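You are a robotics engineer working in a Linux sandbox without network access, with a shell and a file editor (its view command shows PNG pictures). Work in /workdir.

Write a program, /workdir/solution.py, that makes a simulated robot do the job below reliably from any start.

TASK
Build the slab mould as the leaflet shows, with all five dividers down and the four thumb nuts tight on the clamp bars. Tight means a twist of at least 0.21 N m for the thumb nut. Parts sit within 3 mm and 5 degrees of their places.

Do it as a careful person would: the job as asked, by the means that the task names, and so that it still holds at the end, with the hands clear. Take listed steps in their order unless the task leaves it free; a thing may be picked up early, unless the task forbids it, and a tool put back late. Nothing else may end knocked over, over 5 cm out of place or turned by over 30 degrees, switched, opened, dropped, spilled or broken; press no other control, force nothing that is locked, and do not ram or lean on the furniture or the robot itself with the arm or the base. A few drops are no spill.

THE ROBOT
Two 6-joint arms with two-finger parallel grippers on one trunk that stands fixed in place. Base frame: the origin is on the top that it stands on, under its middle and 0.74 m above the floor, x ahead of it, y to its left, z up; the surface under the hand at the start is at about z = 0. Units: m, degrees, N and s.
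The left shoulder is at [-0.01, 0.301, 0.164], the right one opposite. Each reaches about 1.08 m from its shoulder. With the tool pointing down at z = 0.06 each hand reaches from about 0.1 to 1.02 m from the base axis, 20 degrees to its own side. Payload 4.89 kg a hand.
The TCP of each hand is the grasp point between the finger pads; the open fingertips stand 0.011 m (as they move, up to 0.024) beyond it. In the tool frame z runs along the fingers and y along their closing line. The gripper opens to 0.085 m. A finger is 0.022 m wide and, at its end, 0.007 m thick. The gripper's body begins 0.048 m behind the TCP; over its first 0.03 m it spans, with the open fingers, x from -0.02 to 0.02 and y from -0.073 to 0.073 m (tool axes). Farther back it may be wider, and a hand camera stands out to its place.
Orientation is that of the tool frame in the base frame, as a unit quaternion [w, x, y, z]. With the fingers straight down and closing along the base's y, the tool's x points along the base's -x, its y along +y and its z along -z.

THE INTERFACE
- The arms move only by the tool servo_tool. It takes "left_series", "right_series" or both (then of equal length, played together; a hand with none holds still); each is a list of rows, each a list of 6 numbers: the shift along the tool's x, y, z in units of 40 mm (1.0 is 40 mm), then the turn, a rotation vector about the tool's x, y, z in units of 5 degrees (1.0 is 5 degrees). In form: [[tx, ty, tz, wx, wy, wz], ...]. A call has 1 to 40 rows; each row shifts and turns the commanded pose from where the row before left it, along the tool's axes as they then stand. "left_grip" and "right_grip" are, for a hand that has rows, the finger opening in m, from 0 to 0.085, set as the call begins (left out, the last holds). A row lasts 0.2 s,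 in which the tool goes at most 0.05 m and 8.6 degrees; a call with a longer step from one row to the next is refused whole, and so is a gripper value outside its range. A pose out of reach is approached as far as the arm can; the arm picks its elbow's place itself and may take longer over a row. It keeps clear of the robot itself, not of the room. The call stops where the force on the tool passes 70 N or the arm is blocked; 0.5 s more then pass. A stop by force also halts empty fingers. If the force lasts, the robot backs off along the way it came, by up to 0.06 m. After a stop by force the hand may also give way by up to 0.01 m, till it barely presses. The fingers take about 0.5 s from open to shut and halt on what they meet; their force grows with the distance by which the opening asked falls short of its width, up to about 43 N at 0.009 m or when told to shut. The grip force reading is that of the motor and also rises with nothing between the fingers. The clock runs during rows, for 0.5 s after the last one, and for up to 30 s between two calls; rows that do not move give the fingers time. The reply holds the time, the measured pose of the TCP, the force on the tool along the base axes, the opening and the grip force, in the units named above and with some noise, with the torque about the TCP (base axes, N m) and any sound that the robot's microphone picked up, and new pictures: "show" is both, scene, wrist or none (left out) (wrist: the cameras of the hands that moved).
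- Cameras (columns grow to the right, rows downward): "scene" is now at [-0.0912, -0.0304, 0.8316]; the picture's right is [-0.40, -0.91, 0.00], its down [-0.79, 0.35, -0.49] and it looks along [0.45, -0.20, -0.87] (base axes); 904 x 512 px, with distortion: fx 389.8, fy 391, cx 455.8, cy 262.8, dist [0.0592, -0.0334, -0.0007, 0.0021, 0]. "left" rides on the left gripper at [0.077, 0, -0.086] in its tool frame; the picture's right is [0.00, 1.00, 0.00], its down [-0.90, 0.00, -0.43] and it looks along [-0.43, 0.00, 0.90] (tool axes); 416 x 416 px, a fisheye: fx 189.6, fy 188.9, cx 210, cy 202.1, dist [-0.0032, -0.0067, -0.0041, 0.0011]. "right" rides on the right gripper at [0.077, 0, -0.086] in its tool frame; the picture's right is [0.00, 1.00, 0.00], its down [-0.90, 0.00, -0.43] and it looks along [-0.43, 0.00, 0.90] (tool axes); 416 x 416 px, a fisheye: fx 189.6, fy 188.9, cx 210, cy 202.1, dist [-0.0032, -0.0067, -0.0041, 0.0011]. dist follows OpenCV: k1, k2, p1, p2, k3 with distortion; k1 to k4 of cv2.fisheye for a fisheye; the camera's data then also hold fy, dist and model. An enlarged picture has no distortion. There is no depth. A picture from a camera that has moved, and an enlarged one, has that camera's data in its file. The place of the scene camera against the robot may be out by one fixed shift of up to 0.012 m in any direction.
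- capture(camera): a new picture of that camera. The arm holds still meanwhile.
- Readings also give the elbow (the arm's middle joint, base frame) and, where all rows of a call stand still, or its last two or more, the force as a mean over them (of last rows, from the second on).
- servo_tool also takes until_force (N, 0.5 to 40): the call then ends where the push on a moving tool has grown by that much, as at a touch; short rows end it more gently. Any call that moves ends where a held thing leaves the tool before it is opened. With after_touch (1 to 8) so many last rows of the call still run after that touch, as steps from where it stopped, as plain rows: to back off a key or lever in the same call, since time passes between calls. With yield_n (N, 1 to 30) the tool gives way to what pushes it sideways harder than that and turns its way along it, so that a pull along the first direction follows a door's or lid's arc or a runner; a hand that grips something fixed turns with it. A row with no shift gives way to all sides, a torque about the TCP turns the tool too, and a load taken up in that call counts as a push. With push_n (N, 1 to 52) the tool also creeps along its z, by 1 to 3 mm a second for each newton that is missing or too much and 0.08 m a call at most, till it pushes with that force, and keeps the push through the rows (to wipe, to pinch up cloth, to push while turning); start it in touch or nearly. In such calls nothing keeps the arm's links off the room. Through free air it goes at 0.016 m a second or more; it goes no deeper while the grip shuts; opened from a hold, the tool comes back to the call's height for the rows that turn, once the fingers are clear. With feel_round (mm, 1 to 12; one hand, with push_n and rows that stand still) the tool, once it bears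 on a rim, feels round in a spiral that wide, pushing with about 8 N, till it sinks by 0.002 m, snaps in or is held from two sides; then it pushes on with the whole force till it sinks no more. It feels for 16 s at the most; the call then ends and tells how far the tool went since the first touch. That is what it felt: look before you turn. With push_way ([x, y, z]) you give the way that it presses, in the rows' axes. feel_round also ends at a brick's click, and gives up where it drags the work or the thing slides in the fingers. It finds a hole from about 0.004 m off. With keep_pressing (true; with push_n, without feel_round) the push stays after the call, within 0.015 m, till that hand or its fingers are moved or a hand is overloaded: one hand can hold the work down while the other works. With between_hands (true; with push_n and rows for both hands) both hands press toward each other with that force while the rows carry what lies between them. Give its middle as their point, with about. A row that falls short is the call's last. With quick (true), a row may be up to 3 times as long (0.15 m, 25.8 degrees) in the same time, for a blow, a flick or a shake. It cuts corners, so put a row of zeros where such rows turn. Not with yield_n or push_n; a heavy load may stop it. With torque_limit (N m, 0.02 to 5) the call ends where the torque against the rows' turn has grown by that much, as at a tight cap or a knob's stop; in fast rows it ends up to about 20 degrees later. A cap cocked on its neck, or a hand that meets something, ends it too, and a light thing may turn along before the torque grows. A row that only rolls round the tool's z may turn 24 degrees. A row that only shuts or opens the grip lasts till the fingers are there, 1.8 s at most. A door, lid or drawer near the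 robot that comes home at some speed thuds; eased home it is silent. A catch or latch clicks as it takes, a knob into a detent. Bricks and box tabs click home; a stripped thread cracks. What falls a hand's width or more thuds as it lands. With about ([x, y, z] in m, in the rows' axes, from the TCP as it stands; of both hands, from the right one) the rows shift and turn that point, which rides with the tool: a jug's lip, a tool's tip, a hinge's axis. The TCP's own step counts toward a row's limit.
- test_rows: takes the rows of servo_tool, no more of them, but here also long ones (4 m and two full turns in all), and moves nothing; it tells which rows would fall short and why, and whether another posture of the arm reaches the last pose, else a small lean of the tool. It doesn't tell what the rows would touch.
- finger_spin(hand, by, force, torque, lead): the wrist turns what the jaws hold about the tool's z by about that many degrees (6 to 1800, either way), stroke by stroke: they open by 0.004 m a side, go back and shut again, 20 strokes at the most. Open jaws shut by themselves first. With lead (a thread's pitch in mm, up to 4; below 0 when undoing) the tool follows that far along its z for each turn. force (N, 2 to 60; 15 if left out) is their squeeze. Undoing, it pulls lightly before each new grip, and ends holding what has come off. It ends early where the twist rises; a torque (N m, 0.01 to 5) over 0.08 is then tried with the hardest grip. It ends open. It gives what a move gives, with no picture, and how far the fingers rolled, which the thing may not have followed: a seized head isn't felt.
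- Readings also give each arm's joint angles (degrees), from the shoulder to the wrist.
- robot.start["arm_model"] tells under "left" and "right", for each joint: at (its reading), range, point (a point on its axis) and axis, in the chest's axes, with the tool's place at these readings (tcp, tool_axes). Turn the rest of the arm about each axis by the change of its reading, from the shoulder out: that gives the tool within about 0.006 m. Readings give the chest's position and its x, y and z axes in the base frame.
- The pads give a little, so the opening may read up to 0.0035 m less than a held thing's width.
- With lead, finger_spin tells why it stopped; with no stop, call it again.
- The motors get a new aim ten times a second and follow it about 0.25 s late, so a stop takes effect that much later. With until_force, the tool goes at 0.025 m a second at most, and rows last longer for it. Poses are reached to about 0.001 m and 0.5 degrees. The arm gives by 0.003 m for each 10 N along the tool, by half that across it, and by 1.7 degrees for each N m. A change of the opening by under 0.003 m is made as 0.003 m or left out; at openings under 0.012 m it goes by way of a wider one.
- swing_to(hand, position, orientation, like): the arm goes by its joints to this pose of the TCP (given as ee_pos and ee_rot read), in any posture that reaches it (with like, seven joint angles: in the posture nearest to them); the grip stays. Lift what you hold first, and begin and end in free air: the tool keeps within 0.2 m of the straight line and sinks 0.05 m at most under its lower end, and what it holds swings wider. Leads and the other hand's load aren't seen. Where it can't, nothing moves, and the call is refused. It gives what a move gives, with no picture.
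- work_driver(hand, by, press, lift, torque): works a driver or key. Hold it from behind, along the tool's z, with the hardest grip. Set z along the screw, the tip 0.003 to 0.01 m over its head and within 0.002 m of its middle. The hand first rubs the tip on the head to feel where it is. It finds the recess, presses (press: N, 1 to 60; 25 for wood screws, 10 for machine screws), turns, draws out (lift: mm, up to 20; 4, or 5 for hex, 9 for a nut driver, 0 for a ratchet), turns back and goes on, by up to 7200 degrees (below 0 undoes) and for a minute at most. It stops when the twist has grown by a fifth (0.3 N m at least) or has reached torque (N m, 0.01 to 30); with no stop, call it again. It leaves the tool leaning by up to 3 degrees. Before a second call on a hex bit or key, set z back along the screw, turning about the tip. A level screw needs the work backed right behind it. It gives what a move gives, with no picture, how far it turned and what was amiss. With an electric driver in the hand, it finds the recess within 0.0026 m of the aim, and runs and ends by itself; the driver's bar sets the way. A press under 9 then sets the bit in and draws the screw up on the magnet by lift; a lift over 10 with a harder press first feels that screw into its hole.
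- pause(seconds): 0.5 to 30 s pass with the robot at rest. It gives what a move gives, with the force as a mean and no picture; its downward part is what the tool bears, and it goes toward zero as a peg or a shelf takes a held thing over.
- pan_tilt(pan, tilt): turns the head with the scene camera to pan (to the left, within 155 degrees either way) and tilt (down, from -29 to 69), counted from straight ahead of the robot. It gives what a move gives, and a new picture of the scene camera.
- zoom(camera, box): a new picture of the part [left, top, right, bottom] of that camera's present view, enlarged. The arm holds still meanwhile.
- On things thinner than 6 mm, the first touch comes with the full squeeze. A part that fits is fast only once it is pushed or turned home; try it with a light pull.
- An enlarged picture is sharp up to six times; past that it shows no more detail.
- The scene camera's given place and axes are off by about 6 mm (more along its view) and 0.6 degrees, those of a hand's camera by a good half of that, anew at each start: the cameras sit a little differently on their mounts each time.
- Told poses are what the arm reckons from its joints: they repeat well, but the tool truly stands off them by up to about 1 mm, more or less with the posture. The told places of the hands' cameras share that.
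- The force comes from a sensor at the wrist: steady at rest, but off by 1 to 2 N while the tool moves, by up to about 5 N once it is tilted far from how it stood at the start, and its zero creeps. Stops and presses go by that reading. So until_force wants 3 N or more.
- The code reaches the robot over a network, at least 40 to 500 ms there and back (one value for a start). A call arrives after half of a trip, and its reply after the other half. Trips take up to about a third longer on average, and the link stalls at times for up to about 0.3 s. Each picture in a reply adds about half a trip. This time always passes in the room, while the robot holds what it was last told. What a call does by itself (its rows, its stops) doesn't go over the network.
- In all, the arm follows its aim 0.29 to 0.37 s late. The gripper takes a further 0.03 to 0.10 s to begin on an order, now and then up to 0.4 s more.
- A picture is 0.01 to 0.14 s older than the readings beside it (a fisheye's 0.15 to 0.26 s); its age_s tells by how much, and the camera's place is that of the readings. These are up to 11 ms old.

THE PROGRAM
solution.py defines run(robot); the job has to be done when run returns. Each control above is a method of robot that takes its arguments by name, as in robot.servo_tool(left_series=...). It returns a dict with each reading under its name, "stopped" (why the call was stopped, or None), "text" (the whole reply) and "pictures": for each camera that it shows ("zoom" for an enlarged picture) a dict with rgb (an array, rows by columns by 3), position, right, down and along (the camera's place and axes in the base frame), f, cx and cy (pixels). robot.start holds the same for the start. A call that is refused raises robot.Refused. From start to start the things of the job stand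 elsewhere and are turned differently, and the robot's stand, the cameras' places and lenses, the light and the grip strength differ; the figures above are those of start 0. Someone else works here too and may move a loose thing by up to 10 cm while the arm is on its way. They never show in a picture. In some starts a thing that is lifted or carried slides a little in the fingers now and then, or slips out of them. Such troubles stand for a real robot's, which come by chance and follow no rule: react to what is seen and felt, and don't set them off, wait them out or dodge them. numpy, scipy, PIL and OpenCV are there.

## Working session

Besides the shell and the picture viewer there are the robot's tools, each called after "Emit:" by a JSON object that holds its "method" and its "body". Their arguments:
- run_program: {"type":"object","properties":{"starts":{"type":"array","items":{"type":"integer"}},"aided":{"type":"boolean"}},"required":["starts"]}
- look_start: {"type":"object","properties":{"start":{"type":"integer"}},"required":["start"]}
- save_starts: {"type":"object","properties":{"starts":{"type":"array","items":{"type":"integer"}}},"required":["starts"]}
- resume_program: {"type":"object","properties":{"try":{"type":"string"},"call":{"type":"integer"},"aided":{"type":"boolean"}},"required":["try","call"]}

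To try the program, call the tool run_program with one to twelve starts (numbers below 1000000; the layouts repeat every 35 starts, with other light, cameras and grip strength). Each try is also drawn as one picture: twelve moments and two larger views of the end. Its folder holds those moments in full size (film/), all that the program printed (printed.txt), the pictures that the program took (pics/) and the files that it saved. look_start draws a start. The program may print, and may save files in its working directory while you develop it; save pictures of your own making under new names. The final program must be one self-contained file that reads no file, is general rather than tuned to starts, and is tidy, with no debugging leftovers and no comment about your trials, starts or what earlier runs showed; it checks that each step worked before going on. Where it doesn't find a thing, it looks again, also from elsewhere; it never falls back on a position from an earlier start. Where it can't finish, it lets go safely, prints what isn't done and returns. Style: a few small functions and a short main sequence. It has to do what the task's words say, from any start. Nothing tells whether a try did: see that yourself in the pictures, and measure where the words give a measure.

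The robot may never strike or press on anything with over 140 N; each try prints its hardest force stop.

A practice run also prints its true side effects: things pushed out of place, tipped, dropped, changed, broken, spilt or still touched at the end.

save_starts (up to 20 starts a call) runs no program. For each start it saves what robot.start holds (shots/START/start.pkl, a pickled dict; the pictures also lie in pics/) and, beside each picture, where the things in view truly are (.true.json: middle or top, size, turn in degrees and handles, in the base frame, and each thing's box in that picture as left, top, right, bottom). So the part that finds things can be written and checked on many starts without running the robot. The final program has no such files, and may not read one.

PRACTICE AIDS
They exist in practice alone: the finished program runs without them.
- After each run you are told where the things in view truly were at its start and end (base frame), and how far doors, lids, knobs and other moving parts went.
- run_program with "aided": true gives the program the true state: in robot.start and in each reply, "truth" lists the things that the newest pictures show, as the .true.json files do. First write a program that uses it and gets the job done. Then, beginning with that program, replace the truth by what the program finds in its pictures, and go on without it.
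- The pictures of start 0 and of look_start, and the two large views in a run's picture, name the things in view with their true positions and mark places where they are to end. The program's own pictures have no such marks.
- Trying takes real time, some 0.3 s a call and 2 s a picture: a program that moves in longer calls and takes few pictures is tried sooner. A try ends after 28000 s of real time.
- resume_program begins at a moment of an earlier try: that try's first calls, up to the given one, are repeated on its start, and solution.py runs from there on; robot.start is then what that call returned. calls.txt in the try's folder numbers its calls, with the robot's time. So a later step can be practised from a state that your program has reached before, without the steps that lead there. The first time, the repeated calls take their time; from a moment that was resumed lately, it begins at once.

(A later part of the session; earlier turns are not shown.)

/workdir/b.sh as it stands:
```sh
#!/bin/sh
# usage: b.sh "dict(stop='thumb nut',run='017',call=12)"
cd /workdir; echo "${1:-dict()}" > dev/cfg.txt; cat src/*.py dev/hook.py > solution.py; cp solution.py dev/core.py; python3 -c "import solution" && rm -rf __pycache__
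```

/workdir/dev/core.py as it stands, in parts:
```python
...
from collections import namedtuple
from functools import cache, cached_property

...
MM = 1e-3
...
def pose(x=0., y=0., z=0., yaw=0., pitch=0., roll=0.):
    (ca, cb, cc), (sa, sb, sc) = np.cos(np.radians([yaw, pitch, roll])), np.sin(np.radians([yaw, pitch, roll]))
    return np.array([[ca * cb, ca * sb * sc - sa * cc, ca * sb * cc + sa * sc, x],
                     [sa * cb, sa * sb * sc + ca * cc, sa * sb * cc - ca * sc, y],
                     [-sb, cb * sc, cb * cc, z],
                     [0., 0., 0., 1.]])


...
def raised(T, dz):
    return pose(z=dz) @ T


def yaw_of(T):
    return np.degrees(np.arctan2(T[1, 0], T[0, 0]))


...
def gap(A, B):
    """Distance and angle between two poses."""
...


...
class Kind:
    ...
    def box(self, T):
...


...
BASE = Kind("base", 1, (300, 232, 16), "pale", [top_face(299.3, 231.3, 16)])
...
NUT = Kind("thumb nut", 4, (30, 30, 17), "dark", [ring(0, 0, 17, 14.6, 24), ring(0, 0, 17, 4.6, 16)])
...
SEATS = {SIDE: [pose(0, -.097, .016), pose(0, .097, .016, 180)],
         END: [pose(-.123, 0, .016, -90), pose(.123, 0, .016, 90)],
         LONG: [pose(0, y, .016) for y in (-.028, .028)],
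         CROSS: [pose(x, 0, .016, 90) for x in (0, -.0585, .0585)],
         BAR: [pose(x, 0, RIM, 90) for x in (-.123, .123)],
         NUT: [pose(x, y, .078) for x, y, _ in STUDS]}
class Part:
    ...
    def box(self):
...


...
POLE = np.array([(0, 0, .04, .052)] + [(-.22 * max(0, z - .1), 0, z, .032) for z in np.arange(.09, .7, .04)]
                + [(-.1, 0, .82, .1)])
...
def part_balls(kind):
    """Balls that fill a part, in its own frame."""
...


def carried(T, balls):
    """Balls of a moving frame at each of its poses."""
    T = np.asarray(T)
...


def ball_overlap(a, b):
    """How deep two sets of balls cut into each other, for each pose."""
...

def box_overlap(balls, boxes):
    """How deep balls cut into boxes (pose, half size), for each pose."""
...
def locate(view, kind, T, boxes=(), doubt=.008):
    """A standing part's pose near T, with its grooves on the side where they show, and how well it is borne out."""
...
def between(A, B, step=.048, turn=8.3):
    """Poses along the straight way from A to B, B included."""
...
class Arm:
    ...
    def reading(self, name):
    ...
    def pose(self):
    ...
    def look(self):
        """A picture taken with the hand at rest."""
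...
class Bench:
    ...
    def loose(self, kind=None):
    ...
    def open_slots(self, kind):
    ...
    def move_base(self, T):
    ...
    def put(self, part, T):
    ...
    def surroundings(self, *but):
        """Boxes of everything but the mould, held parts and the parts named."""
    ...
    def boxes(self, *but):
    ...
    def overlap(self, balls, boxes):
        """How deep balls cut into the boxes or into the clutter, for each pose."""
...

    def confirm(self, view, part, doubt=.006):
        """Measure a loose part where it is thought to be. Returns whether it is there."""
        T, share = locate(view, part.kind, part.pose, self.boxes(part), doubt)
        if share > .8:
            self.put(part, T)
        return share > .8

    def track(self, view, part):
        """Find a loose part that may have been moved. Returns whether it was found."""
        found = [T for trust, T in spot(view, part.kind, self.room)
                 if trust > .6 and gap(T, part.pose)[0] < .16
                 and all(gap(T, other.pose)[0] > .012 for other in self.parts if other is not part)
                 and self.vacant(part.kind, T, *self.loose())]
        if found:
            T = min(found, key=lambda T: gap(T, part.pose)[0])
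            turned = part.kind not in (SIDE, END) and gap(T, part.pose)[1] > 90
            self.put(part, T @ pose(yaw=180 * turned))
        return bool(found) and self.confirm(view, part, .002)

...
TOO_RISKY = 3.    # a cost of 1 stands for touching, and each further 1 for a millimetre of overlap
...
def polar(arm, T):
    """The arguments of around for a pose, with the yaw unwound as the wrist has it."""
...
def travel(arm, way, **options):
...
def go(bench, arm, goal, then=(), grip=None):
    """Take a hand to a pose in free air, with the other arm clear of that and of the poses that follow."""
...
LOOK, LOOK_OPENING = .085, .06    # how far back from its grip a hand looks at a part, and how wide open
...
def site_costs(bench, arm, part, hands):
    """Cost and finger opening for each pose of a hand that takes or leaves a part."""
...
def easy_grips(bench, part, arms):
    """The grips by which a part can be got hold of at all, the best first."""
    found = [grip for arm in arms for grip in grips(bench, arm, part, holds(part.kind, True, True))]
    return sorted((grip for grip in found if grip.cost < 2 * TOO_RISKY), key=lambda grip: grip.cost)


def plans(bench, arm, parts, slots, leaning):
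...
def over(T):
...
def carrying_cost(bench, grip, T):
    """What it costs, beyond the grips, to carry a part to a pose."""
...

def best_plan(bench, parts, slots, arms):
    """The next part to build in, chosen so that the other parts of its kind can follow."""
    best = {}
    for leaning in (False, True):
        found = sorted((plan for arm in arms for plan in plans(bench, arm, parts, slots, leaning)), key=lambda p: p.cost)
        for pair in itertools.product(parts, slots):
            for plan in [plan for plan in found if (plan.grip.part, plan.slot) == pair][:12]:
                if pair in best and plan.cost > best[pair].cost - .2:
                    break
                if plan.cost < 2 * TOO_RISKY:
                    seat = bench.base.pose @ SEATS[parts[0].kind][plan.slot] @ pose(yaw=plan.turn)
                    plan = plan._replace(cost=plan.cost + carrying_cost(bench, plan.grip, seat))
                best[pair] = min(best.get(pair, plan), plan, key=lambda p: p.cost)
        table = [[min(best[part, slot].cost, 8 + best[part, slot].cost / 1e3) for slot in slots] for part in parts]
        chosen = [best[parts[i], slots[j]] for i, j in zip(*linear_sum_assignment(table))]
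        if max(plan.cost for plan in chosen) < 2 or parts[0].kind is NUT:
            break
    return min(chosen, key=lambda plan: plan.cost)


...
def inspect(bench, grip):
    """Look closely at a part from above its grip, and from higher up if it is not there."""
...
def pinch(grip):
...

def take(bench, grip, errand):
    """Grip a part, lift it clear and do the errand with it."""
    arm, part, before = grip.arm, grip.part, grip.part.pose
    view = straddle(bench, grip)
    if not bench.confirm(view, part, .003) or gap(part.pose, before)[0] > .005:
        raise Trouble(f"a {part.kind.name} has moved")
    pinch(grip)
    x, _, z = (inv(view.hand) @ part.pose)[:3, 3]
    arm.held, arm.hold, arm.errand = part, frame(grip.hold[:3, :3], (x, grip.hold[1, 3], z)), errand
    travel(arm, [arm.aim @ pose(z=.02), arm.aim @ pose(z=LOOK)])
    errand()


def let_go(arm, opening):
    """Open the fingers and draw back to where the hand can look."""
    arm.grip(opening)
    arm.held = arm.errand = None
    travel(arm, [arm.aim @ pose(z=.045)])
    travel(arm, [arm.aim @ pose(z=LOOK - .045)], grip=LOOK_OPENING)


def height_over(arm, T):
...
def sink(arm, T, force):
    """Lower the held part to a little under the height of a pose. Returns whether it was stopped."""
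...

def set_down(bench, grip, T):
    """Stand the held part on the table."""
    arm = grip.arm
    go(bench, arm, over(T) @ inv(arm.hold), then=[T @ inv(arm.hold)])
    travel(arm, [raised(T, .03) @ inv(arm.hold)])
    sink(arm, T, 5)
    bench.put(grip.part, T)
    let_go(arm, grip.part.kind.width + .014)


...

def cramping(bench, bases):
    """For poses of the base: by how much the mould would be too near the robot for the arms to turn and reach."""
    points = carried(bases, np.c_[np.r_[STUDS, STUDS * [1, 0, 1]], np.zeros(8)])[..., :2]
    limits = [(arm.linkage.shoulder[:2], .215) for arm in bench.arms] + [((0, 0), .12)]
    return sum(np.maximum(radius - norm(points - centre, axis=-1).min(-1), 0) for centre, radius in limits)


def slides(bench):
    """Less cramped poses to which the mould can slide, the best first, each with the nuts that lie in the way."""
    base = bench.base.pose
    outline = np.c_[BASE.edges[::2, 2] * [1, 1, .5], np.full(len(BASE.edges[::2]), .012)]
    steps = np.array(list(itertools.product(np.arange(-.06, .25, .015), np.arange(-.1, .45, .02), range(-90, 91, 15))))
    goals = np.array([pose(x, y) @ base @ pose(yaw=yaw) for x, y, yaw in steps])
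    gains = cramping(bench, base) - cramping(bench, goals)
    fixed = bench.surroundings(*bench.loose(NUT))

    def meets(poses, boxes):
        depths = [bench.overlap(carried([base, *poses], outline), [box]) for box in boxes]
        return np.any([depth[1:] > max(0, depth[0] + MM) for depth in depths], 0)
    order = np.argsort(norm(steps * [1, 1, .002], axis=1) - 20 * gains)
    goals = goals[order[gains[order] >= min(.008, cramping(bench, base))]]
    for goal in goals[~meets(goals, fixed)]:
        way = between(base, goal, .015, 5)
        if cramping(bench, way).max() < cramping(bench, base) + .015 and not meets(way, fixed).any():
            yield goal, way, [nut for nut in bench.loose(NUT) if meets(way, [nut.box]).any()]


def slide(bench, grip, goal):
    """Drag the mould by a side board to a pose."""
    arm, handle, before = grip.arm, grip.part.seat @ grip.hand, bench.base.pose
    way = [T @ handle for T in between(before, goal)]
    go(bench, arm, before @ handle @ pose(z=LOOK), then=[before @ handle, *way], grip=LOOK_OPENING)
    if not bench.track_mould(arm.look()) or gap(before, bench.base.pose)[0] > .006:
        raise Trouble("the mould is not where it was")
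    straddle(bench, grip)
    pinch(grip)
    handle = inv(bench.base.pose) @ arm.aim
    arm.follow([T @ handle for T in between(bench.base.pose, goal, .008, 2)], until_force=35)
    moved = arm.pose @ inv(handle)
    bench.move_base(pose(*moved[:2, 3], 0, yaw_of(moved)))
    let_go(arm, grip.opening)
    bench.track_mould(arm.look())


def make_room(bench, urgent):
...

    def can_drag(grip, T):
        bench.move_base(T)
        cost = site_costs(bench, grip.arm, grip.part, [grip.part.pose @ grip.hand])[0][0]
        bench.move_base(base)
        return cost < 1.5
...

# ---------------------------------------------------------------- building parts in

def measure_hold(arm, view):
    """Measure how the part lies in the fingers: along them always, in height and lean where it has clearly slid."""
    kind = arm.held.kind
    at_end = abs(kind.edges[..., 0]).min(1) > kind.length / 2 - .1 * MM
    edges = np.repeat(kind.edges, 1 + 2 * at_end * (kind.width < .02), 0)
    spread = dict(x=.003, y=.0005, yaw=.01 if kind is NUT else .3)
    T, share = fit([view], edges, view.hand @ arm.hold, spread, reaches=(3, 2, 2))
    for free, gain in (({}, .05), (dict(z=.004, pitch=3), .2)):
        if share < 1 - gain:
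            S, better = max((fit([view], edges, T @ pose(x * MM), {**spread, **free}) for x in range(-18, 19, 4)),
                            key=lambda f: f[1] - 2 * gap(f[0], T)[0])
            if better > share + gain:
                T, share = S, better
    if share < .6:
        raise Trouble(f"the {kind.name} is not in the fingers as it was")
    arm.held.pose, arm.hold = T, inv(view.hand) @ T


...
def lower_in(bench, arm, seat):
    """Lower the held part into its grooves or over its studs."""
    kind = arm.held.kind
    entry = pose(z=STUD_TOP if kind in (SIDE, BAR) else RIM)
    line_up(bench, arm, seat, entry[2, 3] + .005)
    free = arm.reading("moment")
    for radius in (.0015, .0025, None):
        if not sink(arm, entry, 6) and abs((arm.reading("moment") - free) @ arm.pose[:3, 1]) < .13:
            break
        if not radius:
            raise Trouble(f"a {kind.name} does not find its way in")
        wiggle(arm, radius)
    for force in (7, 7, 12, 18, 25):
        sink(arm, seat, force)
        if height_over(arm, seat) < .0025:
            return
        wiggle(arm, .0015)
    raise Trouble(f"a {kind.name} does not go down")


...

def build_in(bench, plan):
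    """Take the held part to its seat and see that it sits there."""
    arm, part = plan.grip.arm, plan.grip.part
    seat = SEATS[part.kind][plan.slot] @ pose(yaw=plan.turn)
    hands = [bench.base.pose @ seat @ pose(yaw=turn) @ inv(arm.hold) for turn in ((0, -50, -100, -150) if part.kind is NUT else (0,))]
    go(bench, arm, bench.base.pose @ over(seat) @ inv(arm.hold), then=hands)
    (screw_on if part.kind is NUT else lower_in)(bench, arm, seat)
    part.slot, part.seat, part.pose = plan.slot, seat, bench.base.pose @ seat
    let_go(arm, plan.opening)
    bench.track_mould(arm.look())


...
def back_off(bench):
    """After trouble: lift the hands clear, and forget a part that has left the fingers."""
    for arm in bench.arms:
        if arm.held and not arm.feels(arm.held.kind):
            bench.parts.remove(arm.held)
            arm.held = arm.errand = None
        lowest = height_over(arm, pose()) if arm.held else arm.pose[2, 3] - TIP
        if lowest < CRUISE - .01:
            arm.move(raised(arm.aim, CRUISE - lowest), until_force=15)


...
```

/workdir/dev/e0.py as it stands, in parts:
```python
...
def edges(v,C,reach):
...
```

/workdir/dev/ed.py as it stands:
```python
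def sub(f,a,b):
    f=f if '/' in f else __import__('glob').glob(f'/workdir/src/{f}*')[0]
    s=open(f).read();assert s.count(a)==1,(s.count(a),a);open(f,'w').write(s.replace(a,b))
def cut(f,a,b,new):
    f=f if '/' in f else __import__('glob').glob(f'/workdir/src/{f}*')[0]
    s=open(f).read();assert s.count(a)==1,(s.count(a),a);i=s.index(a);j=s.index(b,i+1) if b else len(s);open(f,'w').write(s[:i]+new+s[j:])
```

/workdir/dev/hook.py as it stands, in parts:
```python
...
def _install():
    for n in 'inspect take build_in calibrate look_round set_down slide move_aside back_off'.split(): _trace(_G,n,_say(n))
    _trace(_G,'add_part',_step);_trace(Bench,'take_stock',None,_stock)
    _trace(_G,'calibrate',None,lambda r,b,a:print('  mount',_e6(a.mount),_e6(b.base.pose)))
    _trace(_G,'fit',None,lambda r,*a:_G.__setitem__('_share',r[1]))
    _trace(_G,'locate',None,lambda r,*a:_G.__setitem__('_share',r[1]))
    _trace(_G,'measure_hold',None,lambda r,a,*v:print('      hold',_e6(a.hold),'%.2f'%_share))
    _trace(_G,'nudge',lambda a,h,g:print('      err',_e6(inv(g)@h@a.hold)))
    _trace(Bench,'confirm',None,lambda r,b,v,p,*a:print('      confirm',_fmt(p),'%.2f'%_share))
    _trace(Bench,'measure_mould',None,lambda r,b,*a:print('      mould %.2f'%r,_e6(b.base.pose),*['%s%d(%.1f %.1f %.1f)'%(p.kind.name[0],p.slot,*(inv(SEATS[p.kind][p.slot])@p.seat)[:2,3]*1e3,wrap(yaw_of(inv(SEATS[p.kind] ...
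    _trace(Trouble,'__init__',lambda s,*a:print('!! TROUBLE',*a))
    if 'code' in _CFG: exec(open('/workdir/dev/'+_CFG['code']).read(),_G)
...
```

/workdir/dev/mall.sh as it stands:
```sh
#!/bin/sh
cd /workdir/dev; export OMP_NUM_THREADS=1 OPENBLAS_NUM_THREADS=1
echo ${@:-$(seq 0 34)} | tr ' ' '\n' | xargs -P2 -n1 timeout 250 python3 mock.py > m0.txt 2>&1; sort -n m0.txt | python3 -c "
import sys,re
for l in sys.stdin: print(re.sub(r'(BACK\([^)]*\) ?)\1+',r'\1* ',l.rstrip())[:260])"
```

```bash
cd /workdir/dev && cat > e1.py <<'EOF'
from ed import *
cut('35',"    def confirm(self, view, part, doubt=.006):","    def track(self",'''    def confirm(self, view, part, doubt=.006, least=.8):
        """Measure a loose part where it is thought to be. Returns whether it is there."""
        T, share = locate(view, part.kind, part.pose, self.boxes(part), doubt)
        if share > .8:
            self.put(part, T)
        return share > least

''')
sub('50',"bench.confirm(view, part, .003) or","bench.confirm(view, part, .003, .45 if part.kind.foot else .65) or")
sub('50',"""    travel(arm, [arm.aim @ pose(z=.02), arm.aim @ pose(z=LOOK)])
    errand()
""","""    lift(arm)
    errand()
""")
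sub('50',"def take(bench, grip, errand):",'''def lift(arm):
    """Lift a part from between its neighbours, stopping if it snags."""
    travel(arm, [arm.aim @ pose(z=LOOK)], until_force=12)


def take(bench, grip, errand):''')
cut('50',"def set_down(bench, grip, T):","def cramping(",'''def touch_down(bench, arm, T):
    """Carry the held part to a place on the table and press it flat there."""
    go(bench, arm, over(T) @ inv(arm.hold), then=[T @ inv(arm.hold)])
    travel(arm, [raised(T, .05) @ inv(arm.hold)])
    sink(arm, raised(T, -.012), 8)


def set_down(bench, grip, T):
    """Stand the held part on the table."""
    touch_down(bench, grip.arm, T)
    bench.put(grip.part, T)
    let_go(grip.arm, grip.part.kind.width + .014)


def free_spots(bench, grip, keep_out=(), suits=lambda T: True):
    """Roomy places on the table to which a grip can take its part, the nearest first."""
    part, yaw = grip.part, yaw_of(grip.part.pose @ grip.hand @ grip.hold)
    spots = np.array([pose(x, y, 0, yaw + turn) for x in np.arange(.15, .6, .05) for y in np.arange(-.9, .36, .05)
                      for turn in (0, 45, -45, 90, -90, 180)])
    roomy = part_balls(part.kind) + [0, 0, 0, .028]
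    spots = spots[bench.overlap(carried(spots, roomy), bench.boxes(part) + list(keep_out)) < 0]
    costs = site_costs(bench, grip.arm, part, spots @ inv(grip.hold))[0]
    order = np.argsort(costs + 2 * norm((spots - part.pose)[:, :2, 3], axis=1))
    spots = spots[order[costs[order] < 1]]
    spots = spots[np.sort(np.unique(spots[:, :2, 3], axis=0, return_index=True)[1])]
    return (T for T in itertools.islice(filter(suits, spots), 12) if carrying_cost(bench, grip, T) < 1.5)


def move_aside(bench, part, **wishes):
    """Take a loose part to a roomy place. Returns whether there was a way to."""
    def choice(arms):
        return next(((grip, T) for arm in arms for grip in easy_grips(bench, part, [arm])[:3]
                     for T in free_spots(bench, grip, **wishes)), (None, None))
    grip, T = choice(sorted(bench.arms, key=lambda arm: polar(arm, part.pose)[0]))
    if grip:
        inspect(bench, grip)
        grip, T = choice([grip.arm])
    if grip:
        take(bench, grip, lambda: set_down(bench, grip, T))
    return bool(grip)


def relay(bench, part):
    """Move a part to where one of the arms can take it on to its seat. Returns whether there was a way to."""
    def serves(T):
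        before, part.pose = part.pose, T
        cost = best_plan(bench, [part], bench.open_slots(part.kind), bench.arms, upright=True).cost
        part.pose = before
        return cost < TOO_RISKY
    return not part.kind.foot and move_aside(bench, part, suits=serves)


''')
sub('10',"import cache, cached_property","import cached_property")
sub('40',"def best_plan(bench, parts, slots, arms):","def best_plan(bench, parts, slots, arms, upright=False):")
sub('40',"< 2 or parts[0].kind is NUT:","< 2 or upright or parts[0].kind is NUT:")
cut('50',"def slides(bench):","def slide(bench",'''def slides(bench, movable):
    """Less cramped poses to which the mould can slide, the best first, as (way, movable parts that lie in it)."""
    base = bench.base.pose
    outline = np.c_[BASE.edges[::2, 2] * [1, 1, .5], np.full(len(BASE.edges[::2]), .012)]
    steps = np.array(list(itertools.product(np.arange(-.06, .25, .015), np.arange(-.1, .45, .02), range(-90, 91, 15))))
    goals = np.array([pose(x, y) @ base @ pose(yaw=yaw) for x, y, yaw in steps])
    gains = cramping(bench, base) - cramping(bench, goals)
    feet = np.array([POLE[0]] + [arm.linkage.column[-1] for arm in bench.arms])

    def meets(poses, boxes):
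        balls = carried([base, *poses], outline)
        depths = [box_overlap(balls, [box]) for box in boxes] + [bench.overlap(balls, []), ball_overlap(balls, feet)]
        return np.any([depth[1:] > max(0, depth[0] + MM) for depth in depths], 0)
    order = np.argsort(norm(steps * [1, 1, .002], axis=1) - 20 * gains)
    goals = goals[order[gains[order] >= min(.008, cramping(bench, base))]]
    for goal in goals[~meets(goals, bench.surroundings(*movable))]:
        way = between(base, goal, .015, 5)
        if not meets(way, bench.surroundings(*movable)).any():
            yield way, [part for part in movable if meets(way, [part.box]).any()]


''')
cut('50',"    def can_drag(grip, T):","# ---------------------------------------------------------------- building parts in",'''    near = min(bench.arms, key=lambda arm: polar(arm, base)[0])

    def can_drag(grip, T):
        bench.move_base(T)
        cost = site_costs(bench, grip.arm, grip.part, [grip.part.pose @ grip.hand])[0][0]
        bench.move_base(base)
        return cost < 1.5 and (grip.arm is near or cramping(bench, T) < cramping(bench, base) + .01)
    for movable in [bench.loose(NUT)] + urgent * [[part for part in bench.loose() if not part.kind.foot]]:
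        for way, blocking in itertools.islice(slides(bench, movable), 30):
            if not urgent and cramping(bench, way[-1]) > .004:
                break
            grip = next((grip for grip in handles if all(can_drag(grip, T) for T in way[::-3])), None)
            if grip and not blocking:
                slide(bench, grip, way[-1])
                return True
            if grip and move_aside(bench, blocking[0], keep_out=[BASE.box(T) for T in way]):
                return True
    return False


''')
sub('50',"""key=lambda grip: grip.cost)

    near =""","""key=lambda grip: grip.cost)
    near =""")
cut('50',"    free = arm.reading(\"moment\")","        if not radius:",'''    weight = arm.reading("mean force")[2]
    for radius in (.0015, .0025, .0035, None):
        if not sink(arm, entry, 6) and arm.reading("mean force")[2] < weight + 1:
            break
''')
sub('50',"def measure_hold(arm, view):","def measure_hold(arm, view, span=18):")
sub('50',"range(-18, 19, 4)","range(-span, span + 1, 4)")
sub('50',"def build_in(bench, plan):",'''def square_up(bench, grip):
    """Press a part that may have shifted in the fingers flat on the table, and grip it at the right place again."""
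    arm, part = grip.arm, grip.part
    arm.hold, part.pose = grip.hold, arm.aim @ pose(z=-LOOK) @ grip.hold
    T = next(free_spots(bench, grip._replace(hand=inv(grip.hold))), None)
    if T is None:
        return
    touch_down(bench, arm, T)
    arm.hold = inv(arm.pose) @ raised(arm.pose @ arm.hold, -height_over(arm, T))
    measure_hold(arm, arm.look(), 70)
    if gap(arm.hold, grip.hold)[0] > .005:
        arm.grip(part.kind.width + .009)
        travel(arm, [part.pose @ inv(grip.hold)], until_force=10)
        pinch(grip)
        arm.hold = grip.hold
    lift(arm)


def build_in(bench, plan):''')
sub('50',"""    seat = SEATS[part.kind][plan.slot] @ pose(yaw=plan.turn)
    hands =""","""    arm.errand = lambda: (square_up(bench, plan.grip), build_in(bench, plan))
    seat = SEATS[part.kind][plan.slot] @ pose(yaw=plan.turn)
    hands =""")
sub('50',"""            bench.parts.remove(arm.held)
            arm.held = arm.errand = None""","""            arm.held = arm.errand = None""")
sub('/workdir/dev/hook.py',"set_down slide move_aside back_off","set_down slide move_aside back_off square_up")
EOF
python3 e1.py; cd ..; ./b.sh "dict(stop='thumb nut')"; dev/mall.sh 9 23 27 17 19 20 26 4
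```

```text
                                                                         ~~~^^^
                                                                         ~~~^^^
                                                                         ~~~^^^
                                                                         ~~~^^^
                                                                         ~~~^^^
                                        ~~~~~~~^~~~~~~~~~~~~~~~~~~~~~~~~~~~~~~~~~~~~~~~~~~~~~~~~~~~~~~~~~
                                        ~~~~~~~^~~~~~~~~~~~~~~~~~~~~~~~~~~~~~~~~~~~~~~~~~~~~~~~~~~~~~~~~~
                                        ~~~~~~~^~~~~~~~~~~~~~~~~~~~~~~~~~~~~~~~~~~~~~~~~~~~~~~~~~~~~~~~~~
                                        ~~~~~~~^~~~~~~~~~~~~~~~~~~~~~~~~~~~~~~~~~~~~~~~~~~~~~~~~~~~~~~~~~
                                        ~~~~~~~^~~~~~~~~~~~~~~~~~~~~~~~~~~~~~~~~~~~~~~~~~~~~~~~~~~~~~~~~~
         ~~~~~~~~~^^^
         ~~~~~~~~~^^^
         ~~~~~~~~~^^^
         ~~~~~~~~~^^^
         ~~~~~~~~~^^^
       ~~~~~~~~~^^^^^^^^^^^^^^^^
       ~~~~~~~~~^^^^^^^^^^^^^^^^
       ~~~~~~~~~^^^^^^^^^^^^^^^^
       ~~~~~~~~~^^^^^^^^^^^^^^^^
       ~~~~~~~~~^^^^^^^^^^^^^^^^
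    add_part(bench, kind)
    add_part(bench, kind)
    add_part(bench, kind)
    add_part(bench, kind)
    add_part(bench, kind)
    for movable in [bench.loose(NUT)] + urgent * [[part for part in bench.loose() if not part.kind.foot]]:
    for movable in [bench.loose(NUT)] + urgent * [[part for part in bench.loose() if not part.kind.foot]]:
    for movable in [bench.loose(NUT)] + urgent * [[part for part in bench.loose() if not part.kind.foot]]:
    for movable in [bench.loose(NUT)] + urgent * [[part for part in bench.loose() if not part.kind.foot]]:
    for movable in [bench.loose(NUT)] + urgent * [[part for part in bench.loose() if not part.kind.foot]]:
    for s in [int(a) for a in sys.argv[1:] if a.isdigit()] or range(35): one(s)
    for s in [int(a) for a in sys.argv[1:] if a.isdigit()] or range(35): one(s)
    for s in [int(a) for a in sys.argv[1:] if a.isdigit()] or range(35): one(s)
    for s in [int(a) for a in sys.argv[1:] if a.isdigit()] or range(35): one(s)
    for s in [int(a) for a in sys.argv[1:] if a.isdigit()] or range(35): one(s)
    if make_room(bench, awkward) or awkward and relay(bench, plan.grip.part):
    if make_room(bench, awkward) or awkward and relay(bench, plan.grip.part):
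    if make_room(bench, awkward) or awkward and relay(bench, plan.grip.part):
    if make_room(bench, awkward) or awkward and relay(bench, plan.grip.part):
    if make_room(bench, awkward) or awkward and relay(bench, plan.grip.part):
    try: core._run(r)
    try: core._run(r)
    try: core._run(r)
    try: core._run(r)
    try: core._run(r)
    ~~~~~~~~^^^^^^^^^^^^^
    ~~~~~~~~^^^^^^^^^^^^^
    ~~~~~~~~^^^^^^^^^^^^^
    ~~~~~~~~^^^^^^^^^^^^^
    ~~~~~~~~^^^^^^^^^^^^^
  File "/workdir/dev/core.py", line 1199, in make_room
  File "/workdir/dev/core.py", line 1199, in make_room
  File "/workdir/dev/core.py", line 1199, in make_room
  File "/workdir/dev/core.py", line 1199, in make_room
  File "/workdir/dev/core.py", line 1199, in make_room
  File "/workdir/dev/core.py", line 1365, in add_part
  File "/workdir/dev/core.py", line 1365, in add_part
  File "/workdir/dev/core.py", line 1365, in add_part
  File "/workdir/dev/core.py", line 1365, in add_part
  File "/workdir/dev/core.py", line 1365, in add_part
  File "/workdir/dev/core.py", line 1400, in run
  File "/workdir/dev/core.py", line 1400, in run
  File "/workdir/dev/core.py", line 1400, in run
  File "/workdir/dev/core.py", line 1400, in run
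  File "/workdir/dev/core.py", line 1400, in run
  File "/workdir/dev/mock.py", line 67, in one
  File "/workdir/dev/mock.py", line 67, in one
  File "/workdir/dev/mock.py", line 67, in one
  File "/workdir/dev/mock.py", line 67, in one
  File "/workdir/dev/mock.py", line 67, in one
  File "/workdir/dev/mock.py", line 87, in <module>
  File "/workdir/dev/mock.py", line 87, in <module>
  File "/workdir/dev/mock.py", line 87, in <module>
  File "/workdir/dev/mock.py", line 87, in <module>
  File "/workdir/dev/mock.py", line 87, in <module>
Traceback (most recent call last):
Traceback (most recent call last):
Traceback (most recent call last):
Traceback (most recent call last):
Traceback (most recent call last):
TypeError: can't multiply sequence by non-int of type 'numpy.bool'
TypeError: can't multiply sequence by non-int of type 'numpy.bool'
TypeError: can't multiply sequence by non-int of type 'numpy.bool'
TypeError: can't multiply sequence by non-int of type 'numpy.bool'
TypeError: can't multiply sequence by non-int of type 'numpy.bool'
17 OK  cpu14 rows823 bR1.9 SETr0.8 nut
19 OK  cpu14 rows772 SETr0.6 nut
27 BAD14 cpu24 rows734 SETr1.8 bar BACK(no grip on a thumb nut) * FAILED limit
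```

Emit:
{"method": "run_program", "body": {"starts": [2,12,5,8,13]}}

```text
start 2: the program ran to its end; ended at 752 s after 359 calls; force stops 0; side effects: none; picture: runs/025_start2/film.png
truly, at the start (base frame, m): slab mould base middle [0.306, -0.048, 0.046], turned -86.0 degrees; side board middle [0.334, 0.145, 0.025], turned 0.0 degrees; end board middle [0.166, 0.272, 0.025], turned -13.0 degrees; clamp bar middle [0.607, -0.454, 0.006], turned -11.0 degrees; side board middle [0.468, 0.201, 0.025], turned 178.0 degrees; end board middle [0.262, 0.344, 0.025], turned -169.0 degrees; clamp bar middle [0.331, -0.496, 0.006], turned 20.0 degrees; long divider middle [0.318, -0.255, 0.028], turned 3.0 degrees; long divider middle [0.32, -0.288, 0.028], turned 3.0 degrees; cross divider middle [0.322, -0.321, 0.028], turned 3.0 degrees; cross divider middle [0.323, -0.354, 0.028], turned 3.0 degrees; cross divider middle [0.325, -0.387, 0.028], turned 3.0 degrees; thumb nut middle [0.438, 0.268, 0.009], turned 18.0 degrees; thumb nut middle [0.491, 0.267, 0.009], turned -105.0 degrees; thumb nut middle [0.48, -0.192, 0.009], turned -133.0 degrees; thumb nut middle [0.541, -0.347, 0.009], turned -17.0 degrees
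truly, at the end (base frame, m): slab mould base middle [0.305, -0.048, 0.046], turned -85.0 degrees; side board middle [0.207, -0.057, 0.041], turned -85.0 degrees; clamp bar middle [0.294, 0.074, 0.072], turned 5.0 degrees; side board middle [0.401, -0.04, 0.041], turned 95.0 degrees; end board middle [0.315, -0.172, 0.041], turned 5.0 degrees; clamp bar middle [0.314, -0.171, 0.072], turned 5.0 degrees; long divider middle [0.332, -0.046, 0.038], turned 95.0 degrees; long divider middle [0.275, -0.051, 0.038], turned 95.0 degrees; cross divider middle [0.299, 0.01, 0.038], turned 5.0 degrees; cross divider middle [0.303, -0.048, 0.038], turned 5.0 degrees; cross divider middle [0.308, -0.107, 0.038], turned 5.0 degrees; thumb nut middle [0.438, 0.268, 0.009], turned 18.0 degrees; thumb nut middle [0.491, 0.267, 0.009], turned -105.0 degrees; thumb nut middle [0.48, -0.192, 0.009], turned -133.0 degrees; thumb nut middle [0.541, -0.347, 0.009], turned -17.0 degrees; new calendula soap bar middle [0.273, 0.424, 0.03], turned -1.0 degrees

start 12: the program ran to its end; ended at 117 s after 53 calls; force stops 0; side effects: none; picture: runs/025_start12/film.png
truly, at the start (base frame, m): slab mould base middle [0.224, -0.083, 0.046], turned 2.0 degrees; side board middle [0.24, 0.135, 0.025], turned -170.0 degrees; end board middle [0.334, 0.282, 0.025], turned 5.0 degrees; clamp bar middle [0.378, -0.462, 0.006], turned -17.0 degrees; side board middle [0.23, 0.216, 0.025], turned -174.0 degrees; end board middle [0.302, 0.327, 0.025], turned 179.0 degrees; clamp bar middle [0.402, -0.544, 0.006], turned -4.0 degrees; long divider middle [0.319, -0.244, 0.028], turned 3.0 degrees; long divider middle [0.32, -0.277, 0.028], turned 3.0 degrees;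 cross divider middle [0.322, -0.31, 0.028], turned 3.0 degrees; cross divider middle [0.323, -0.343, 0.028], turned 3.0 degrees; cross divider middle [0.325, -0.376, 0.028], turned 3.0 degrees; thumb nut middle [0.436, 0.362, 0.009], turned 13.0 degrees; thumb nut middle [0.277, 0.375, 0.009], turned -177.0 degrees; thumb nut middle [0.416, 0.031, 0.009], turned 128.0 degrees; thumb nut middle [0.634, -0.41, 0.009], turned -110.0 degrees
truly, at the end (base frame, m): slab mould base middle [0.224, -0.083, 0.046], turned 2.0 degrees; side board middle [0.24, 0.135, 0.025], turned -170.0 degrees; end board middle [0.334, 0.282, 0.025], turned 5.0 degrees; clamp bar middle [0.378, -0.462, 0.006], turned -17.0 degrees; side board middle [0.221, 0.013, 0.041], turned -178.0 degrees; end board middle [0.302, 0.327, 0.025], turned 179.0 degrees; clamp bar middle [0.402, -0.544, 0.006], turned -4.0 degrees; long divider middle [0.319, -0.244, 0.028], turned 3.0 degrees; long divider middle [0.32, -0.277, 0.028], turned 3.0 degrees; cross divider middle [0.322, -0.31, 0.028], turned 3.0 degrees; cross divider middle [0.323, -0.343, 0.028], turned 3.0 degrees; cross divider middle [0.325, -0.376, 0.028], turned 3.0 degrees; thumb nut middle [0.436, 0.362, 0.009], turned 13.0 degrees; thumb nut middle [0.416, 0.031, 0.009], turned 128.0 degrees; thumb nut middle [0.634, -0.41, 0.009], turned -110.0 degrees; divider holder middle [0.322, -0.31, 0.012], turned -87.0 degrees
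 1199, in make_room
    for movable in [bench.loose(NUT)] + urgent * [[part for part in bench.loose() if not part.kind.foot]]:
                                        ~~~~~~~^~~~~~~~~~~~~~~~~~~~~~~~~~~~~~~~~~~~~~~~~~~~~~~~~~~~~~~~~~
TypeError: can't multiply sequence by non-int of type 'numpy.bool'

start 5: the program ran to its end; ended at 115 s after 56 calls; force stops 0; side effects: none; picture: runs/025_start5/film.png
truly, at the start (base frame, m): slab mould base middle [0.264, -0.279, 0.046], turned -90.0 degrees; side board middle [0.27, -0.07, 0.025], turned -7.0 degrees; end board middle [0.215, 0.016, 0.025], turned -1.0 degrees; clamp bar middle [0.215, -0.7, 0.006], turned -7.0 degrees; side board middle [0.521, 0.088, 0.025], turned 87.0 degrees; end board middle [0.134, 0.078, 0.025], turned -164.0 degrees; clamp bar middle [0.274, -0.767, 0.006], turned 176.0 degrees; long divider middle [0.307, -0.496, 0.028], turned -4.0 degrees; long divider middle [0.305, -0.529, 0.028], turned -4.0 degrees; cross divider middle [0.303, -0.562, 0.028], turned -4.0 degrees; cross divider middle [0.301, -0.595, 0.028], turned -4.0 degrees; cross divider middle [0.298, -0.628, 0.028], turned -4.0 degrees; thumb nut middle [0.424, -0.328, 0.009], turned 49.0 degrees; thumb nut middle [0.381, 0.023, 0.009], turned -168.0 degrees; thumb nut middle [0.549, -0.68, 0.009], turned 137.0 degrees; thumb nut middle [0.613, -0.609, 0.009], turned 93.0 degrees
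truly, at the end (base frame, m): slab mould base middle [0.264, -0.279, 0.046], turned -90.0 degrees; side board middle [0.27, -0.07, 0.025], turned -7.0 degrees; end board middle [0.215, 0.016, 0.025], turned -1.0 degrees; clamp bar middle [0.215, -0.7, 0.006], turned -7.0 degrees; side board middle [0.36, -0.28, 0.041], turned 90.0 degrees; end board middle [0.134, 0.078, 0.025], turned -164.0 degrees; long divider middle [0.307, -0.496, 0.028], turned -4.0 degrees; long divider middle [0.305, -0.529, 0.028], turned -4.0 degrees; cross divider middle [0.303, -0.562, 0.028], turned -4.0 degrees; cross divider middle [0.301, -0.595, 0.028], turned -4.0 degrees; cross divider middle [0.298, -0.628, 0.028], turned -4.0 degrees; thumb nut middle [0.424, -0.328, 0.009], turned 49.0 degrees; thumb nut middle [0.381, 0.023, 0.009], turned -168.0 degrees; thumb nut middle [0.613, -0.609, 0.009], turned 93.0 degrees; leaflet middle [0.568, -0.332, 0.133], turned -89.0 degrees; divider holder middle [0.303, -0.562, 0.012], turned -94.0 degrees
 1199, in make_room
    for movable in [bench.loose(NUT)] + urgent * [[part for part in bench.loose() if not part.kind.foot]]:
                                        ~~~~~~~^~~~~~~~~~~~~~~~~~~~~~~~~~~~~~~~~~~~~~~~~~~~~~~~~~~~~~~~~~
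TypeError: can't multiply sequence by non-int of type 'numpy.bool'

start 8: the program ran to its end; ended at 113 s after 57 calls; force stops 0; side effects: none; picture: runs/025_start8/film.png
truly, at the start (base frame, m): slab mould base middle [0.313, -0.433, 0.046], turned -88.0 degrees; side board middle [0.369, -0.242, 0.025], turned -1.0 degrees; end board middle [0.297, -0.143, 0.025], turned 4.0 degrees; clamp bar middle [0.23, -0.838, 0.006], turned 0.0 degrees; side board middle [0.313, -0.19, 0.025], turned 178.0 degrees; end board middle [0.267, -0.036, 0.025], turned 163.0 degrees; clamp bar middle [0.408, -0.904, 0.006], turned -1.0 degrees; long divider middle [0.332, -0.654, 0.028], turned 10.0 degrees; long divider middle [0.337, -0.687, 0.028], turned 10.0 degrees; cross divider middle [0.343, -0.719, 0.028], turned 10.0 degrees; cross divider middle [0.349, -0.752, 0.028], turned 10.0 degrees; cross divider middle [0.354, -0.784, 0.028], turned 10.0 degrees; thumb nut middle [0.524, -0.164, 0.009], turned 41.0 degrees; thumb nut middle [0.578, -0.007, 0.009], turned -92.0 degrees; thumb nut middle [0.482, -0.451, 0.009], turned -179.0 degrees; thumb nut middle [0.497, -0.771, 0.009], turned -97.0 degrees
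truly, at the end (base frame, m): slab mould base middle [0.313, -0.433, 0.046], turned -88.0 degrees; side board middle [0.369, -0.242, 0.025], turned -1.0 degrees; end board middle [0.297, -0.143, 0.025], turned 4.0 degrees; clamp bar middle [0.23, -0.838, 0.006], turned 0.0 degrees; side board middle [0.41, -0.428, 0.041], turned 93.0 degrees; end board middle [0.267, -0.036, 0.025], turned 163.0 degrees; clamp bar middle [0.408, -0.904, 0.006], turned -1.0 degrees; long divider middle [0.332, -0.654, 0.028], turned 10.0 degrees; long divider middle [0.337, -0.687, 0.028], turned 10.0 degrees; cross divider middle [0.343, -0.719, 0.028], turned 10.0 degrees; cross divider middle [0.349, -0.752, 0.028], turned 10.0 degrees; cross divider middle [0.354, -0.784, 0.028], turned 10.0 degrees; thumb nut middle [0.524, -0.164, 0.009], turned 41.0 degrees; thumb nut middle [0.578, -0.007, 0.009], turned -92.0 degrees; thumb nut middle [0.482, -0.451, 0.009], turned -179.0 degrees; thumb nut middle [0.497, -0.771, 0.009], turned -97.0 degrees
 1199, in make_room
    for movable in [bench.loose(NUT)] + urgent * [[part for part in bench.loose() if not part.kind.foot]]:
                                        ~~~~~~~^~~~~~~~~~~~~~~~~~~~~~~~~~~~~~~~~~~~~~~~~~~~~~~~~~~~~~~~~~
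TypeError: can't multiply sequence by non-int of type 'numpy.bool'

start 13: the program ran to its end; ended at 568 s after 297 calls; force stops 0; side effects: none; picture: runs/025_start13/film.png
truly, at the start (base frame, m): slab mould base middle [0.284, -0.059, 0.046], turned -91.0 degrees; side board middle [0.291, 0.148, 0.025], turned -3.0 degrees; end board middle [0.245, 0.261, 0.025], turned 0.0 degrees; clamp bar middle [0.351, -0.439, 0.006], turned 5.0 degrees; side board middle [0.356, 0.218, 0.025], turned -177.0 degrees; end board middle [0.305, 0.319, 0.025], turned 159.0 degrees; clamp bar middle [0.397, -0.505, 0.006], turned 172.0 degrees; long divider middle [0.268, -0.249, 0.028], turned 7.0 degrees; long divider middle [0.271, -0.282, 0.028], turned 7.0 degrees; cross divider middle [0.275, -0.315, 0.028], turned 7.0 degrees; cross divider middle [0.279, -0.348, 0.028], turned 7.0 degrees; cross divider middle [0.282, -0.381, 0.028], turned 7.0 degrees; thumb nut middle [0.561, 0.262, 0.009], turned -117.0 degrees; thumb nut middle [0.461, 0.371, 0.009], turned -117.0 degrees; thumb nut middle [0.449, -0.272, 0.009], turned -78.0 degrees; thumb nut middle [0.607, -0.371, 0.009], turned 173.0 degrees
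truly, at the end (base frame, m): slab mould base middle [0.284, -0.059, 0.046], turned -91.0 degrees; side board middle [0.187, -0.056, 0.041], turned -91.0 degrees; end board middle [0.282, -0.182, 0.041], turned -2.0 degrees; clamp bar middle [0.351, -0.439, 0.006], turned 5.0 degrees; side board middle [0.381, -0.061, 0.041], turned 89.0 degrees; end board middle [0.287, 0.064, 0.041], turned 178.0 degrees; clamp bar middle [0.397, -0.505, 0.006], turned 172.0 degrees; long divider middle [0.257, -0.058, 0.038], turned 89.0 degrees; long divider middle [0.242, 0.153, 0.022], turned -2.0 degrees; cross divider middle [0.275, -0.314, 0.028], turned 7.0 degrees; cross divider middle [0.279, -0.347, 0.028], turned 7.0 degrees; cross divider middle [0.283, -0.379, 0.028], turned 7.0 degrees; thumb nut middle [0.561, 0.262, 0.009], turned -117.0 degrees; thumb nut middle [0.461, 0.371, 0.009], turned -117.0 degrees; thumb nut middle [0.449, -0.272, 0.009], turned -78.0 degrees; thumb nut middle [0.607, -0.371, 0.009], turned 173.0 degrees
```

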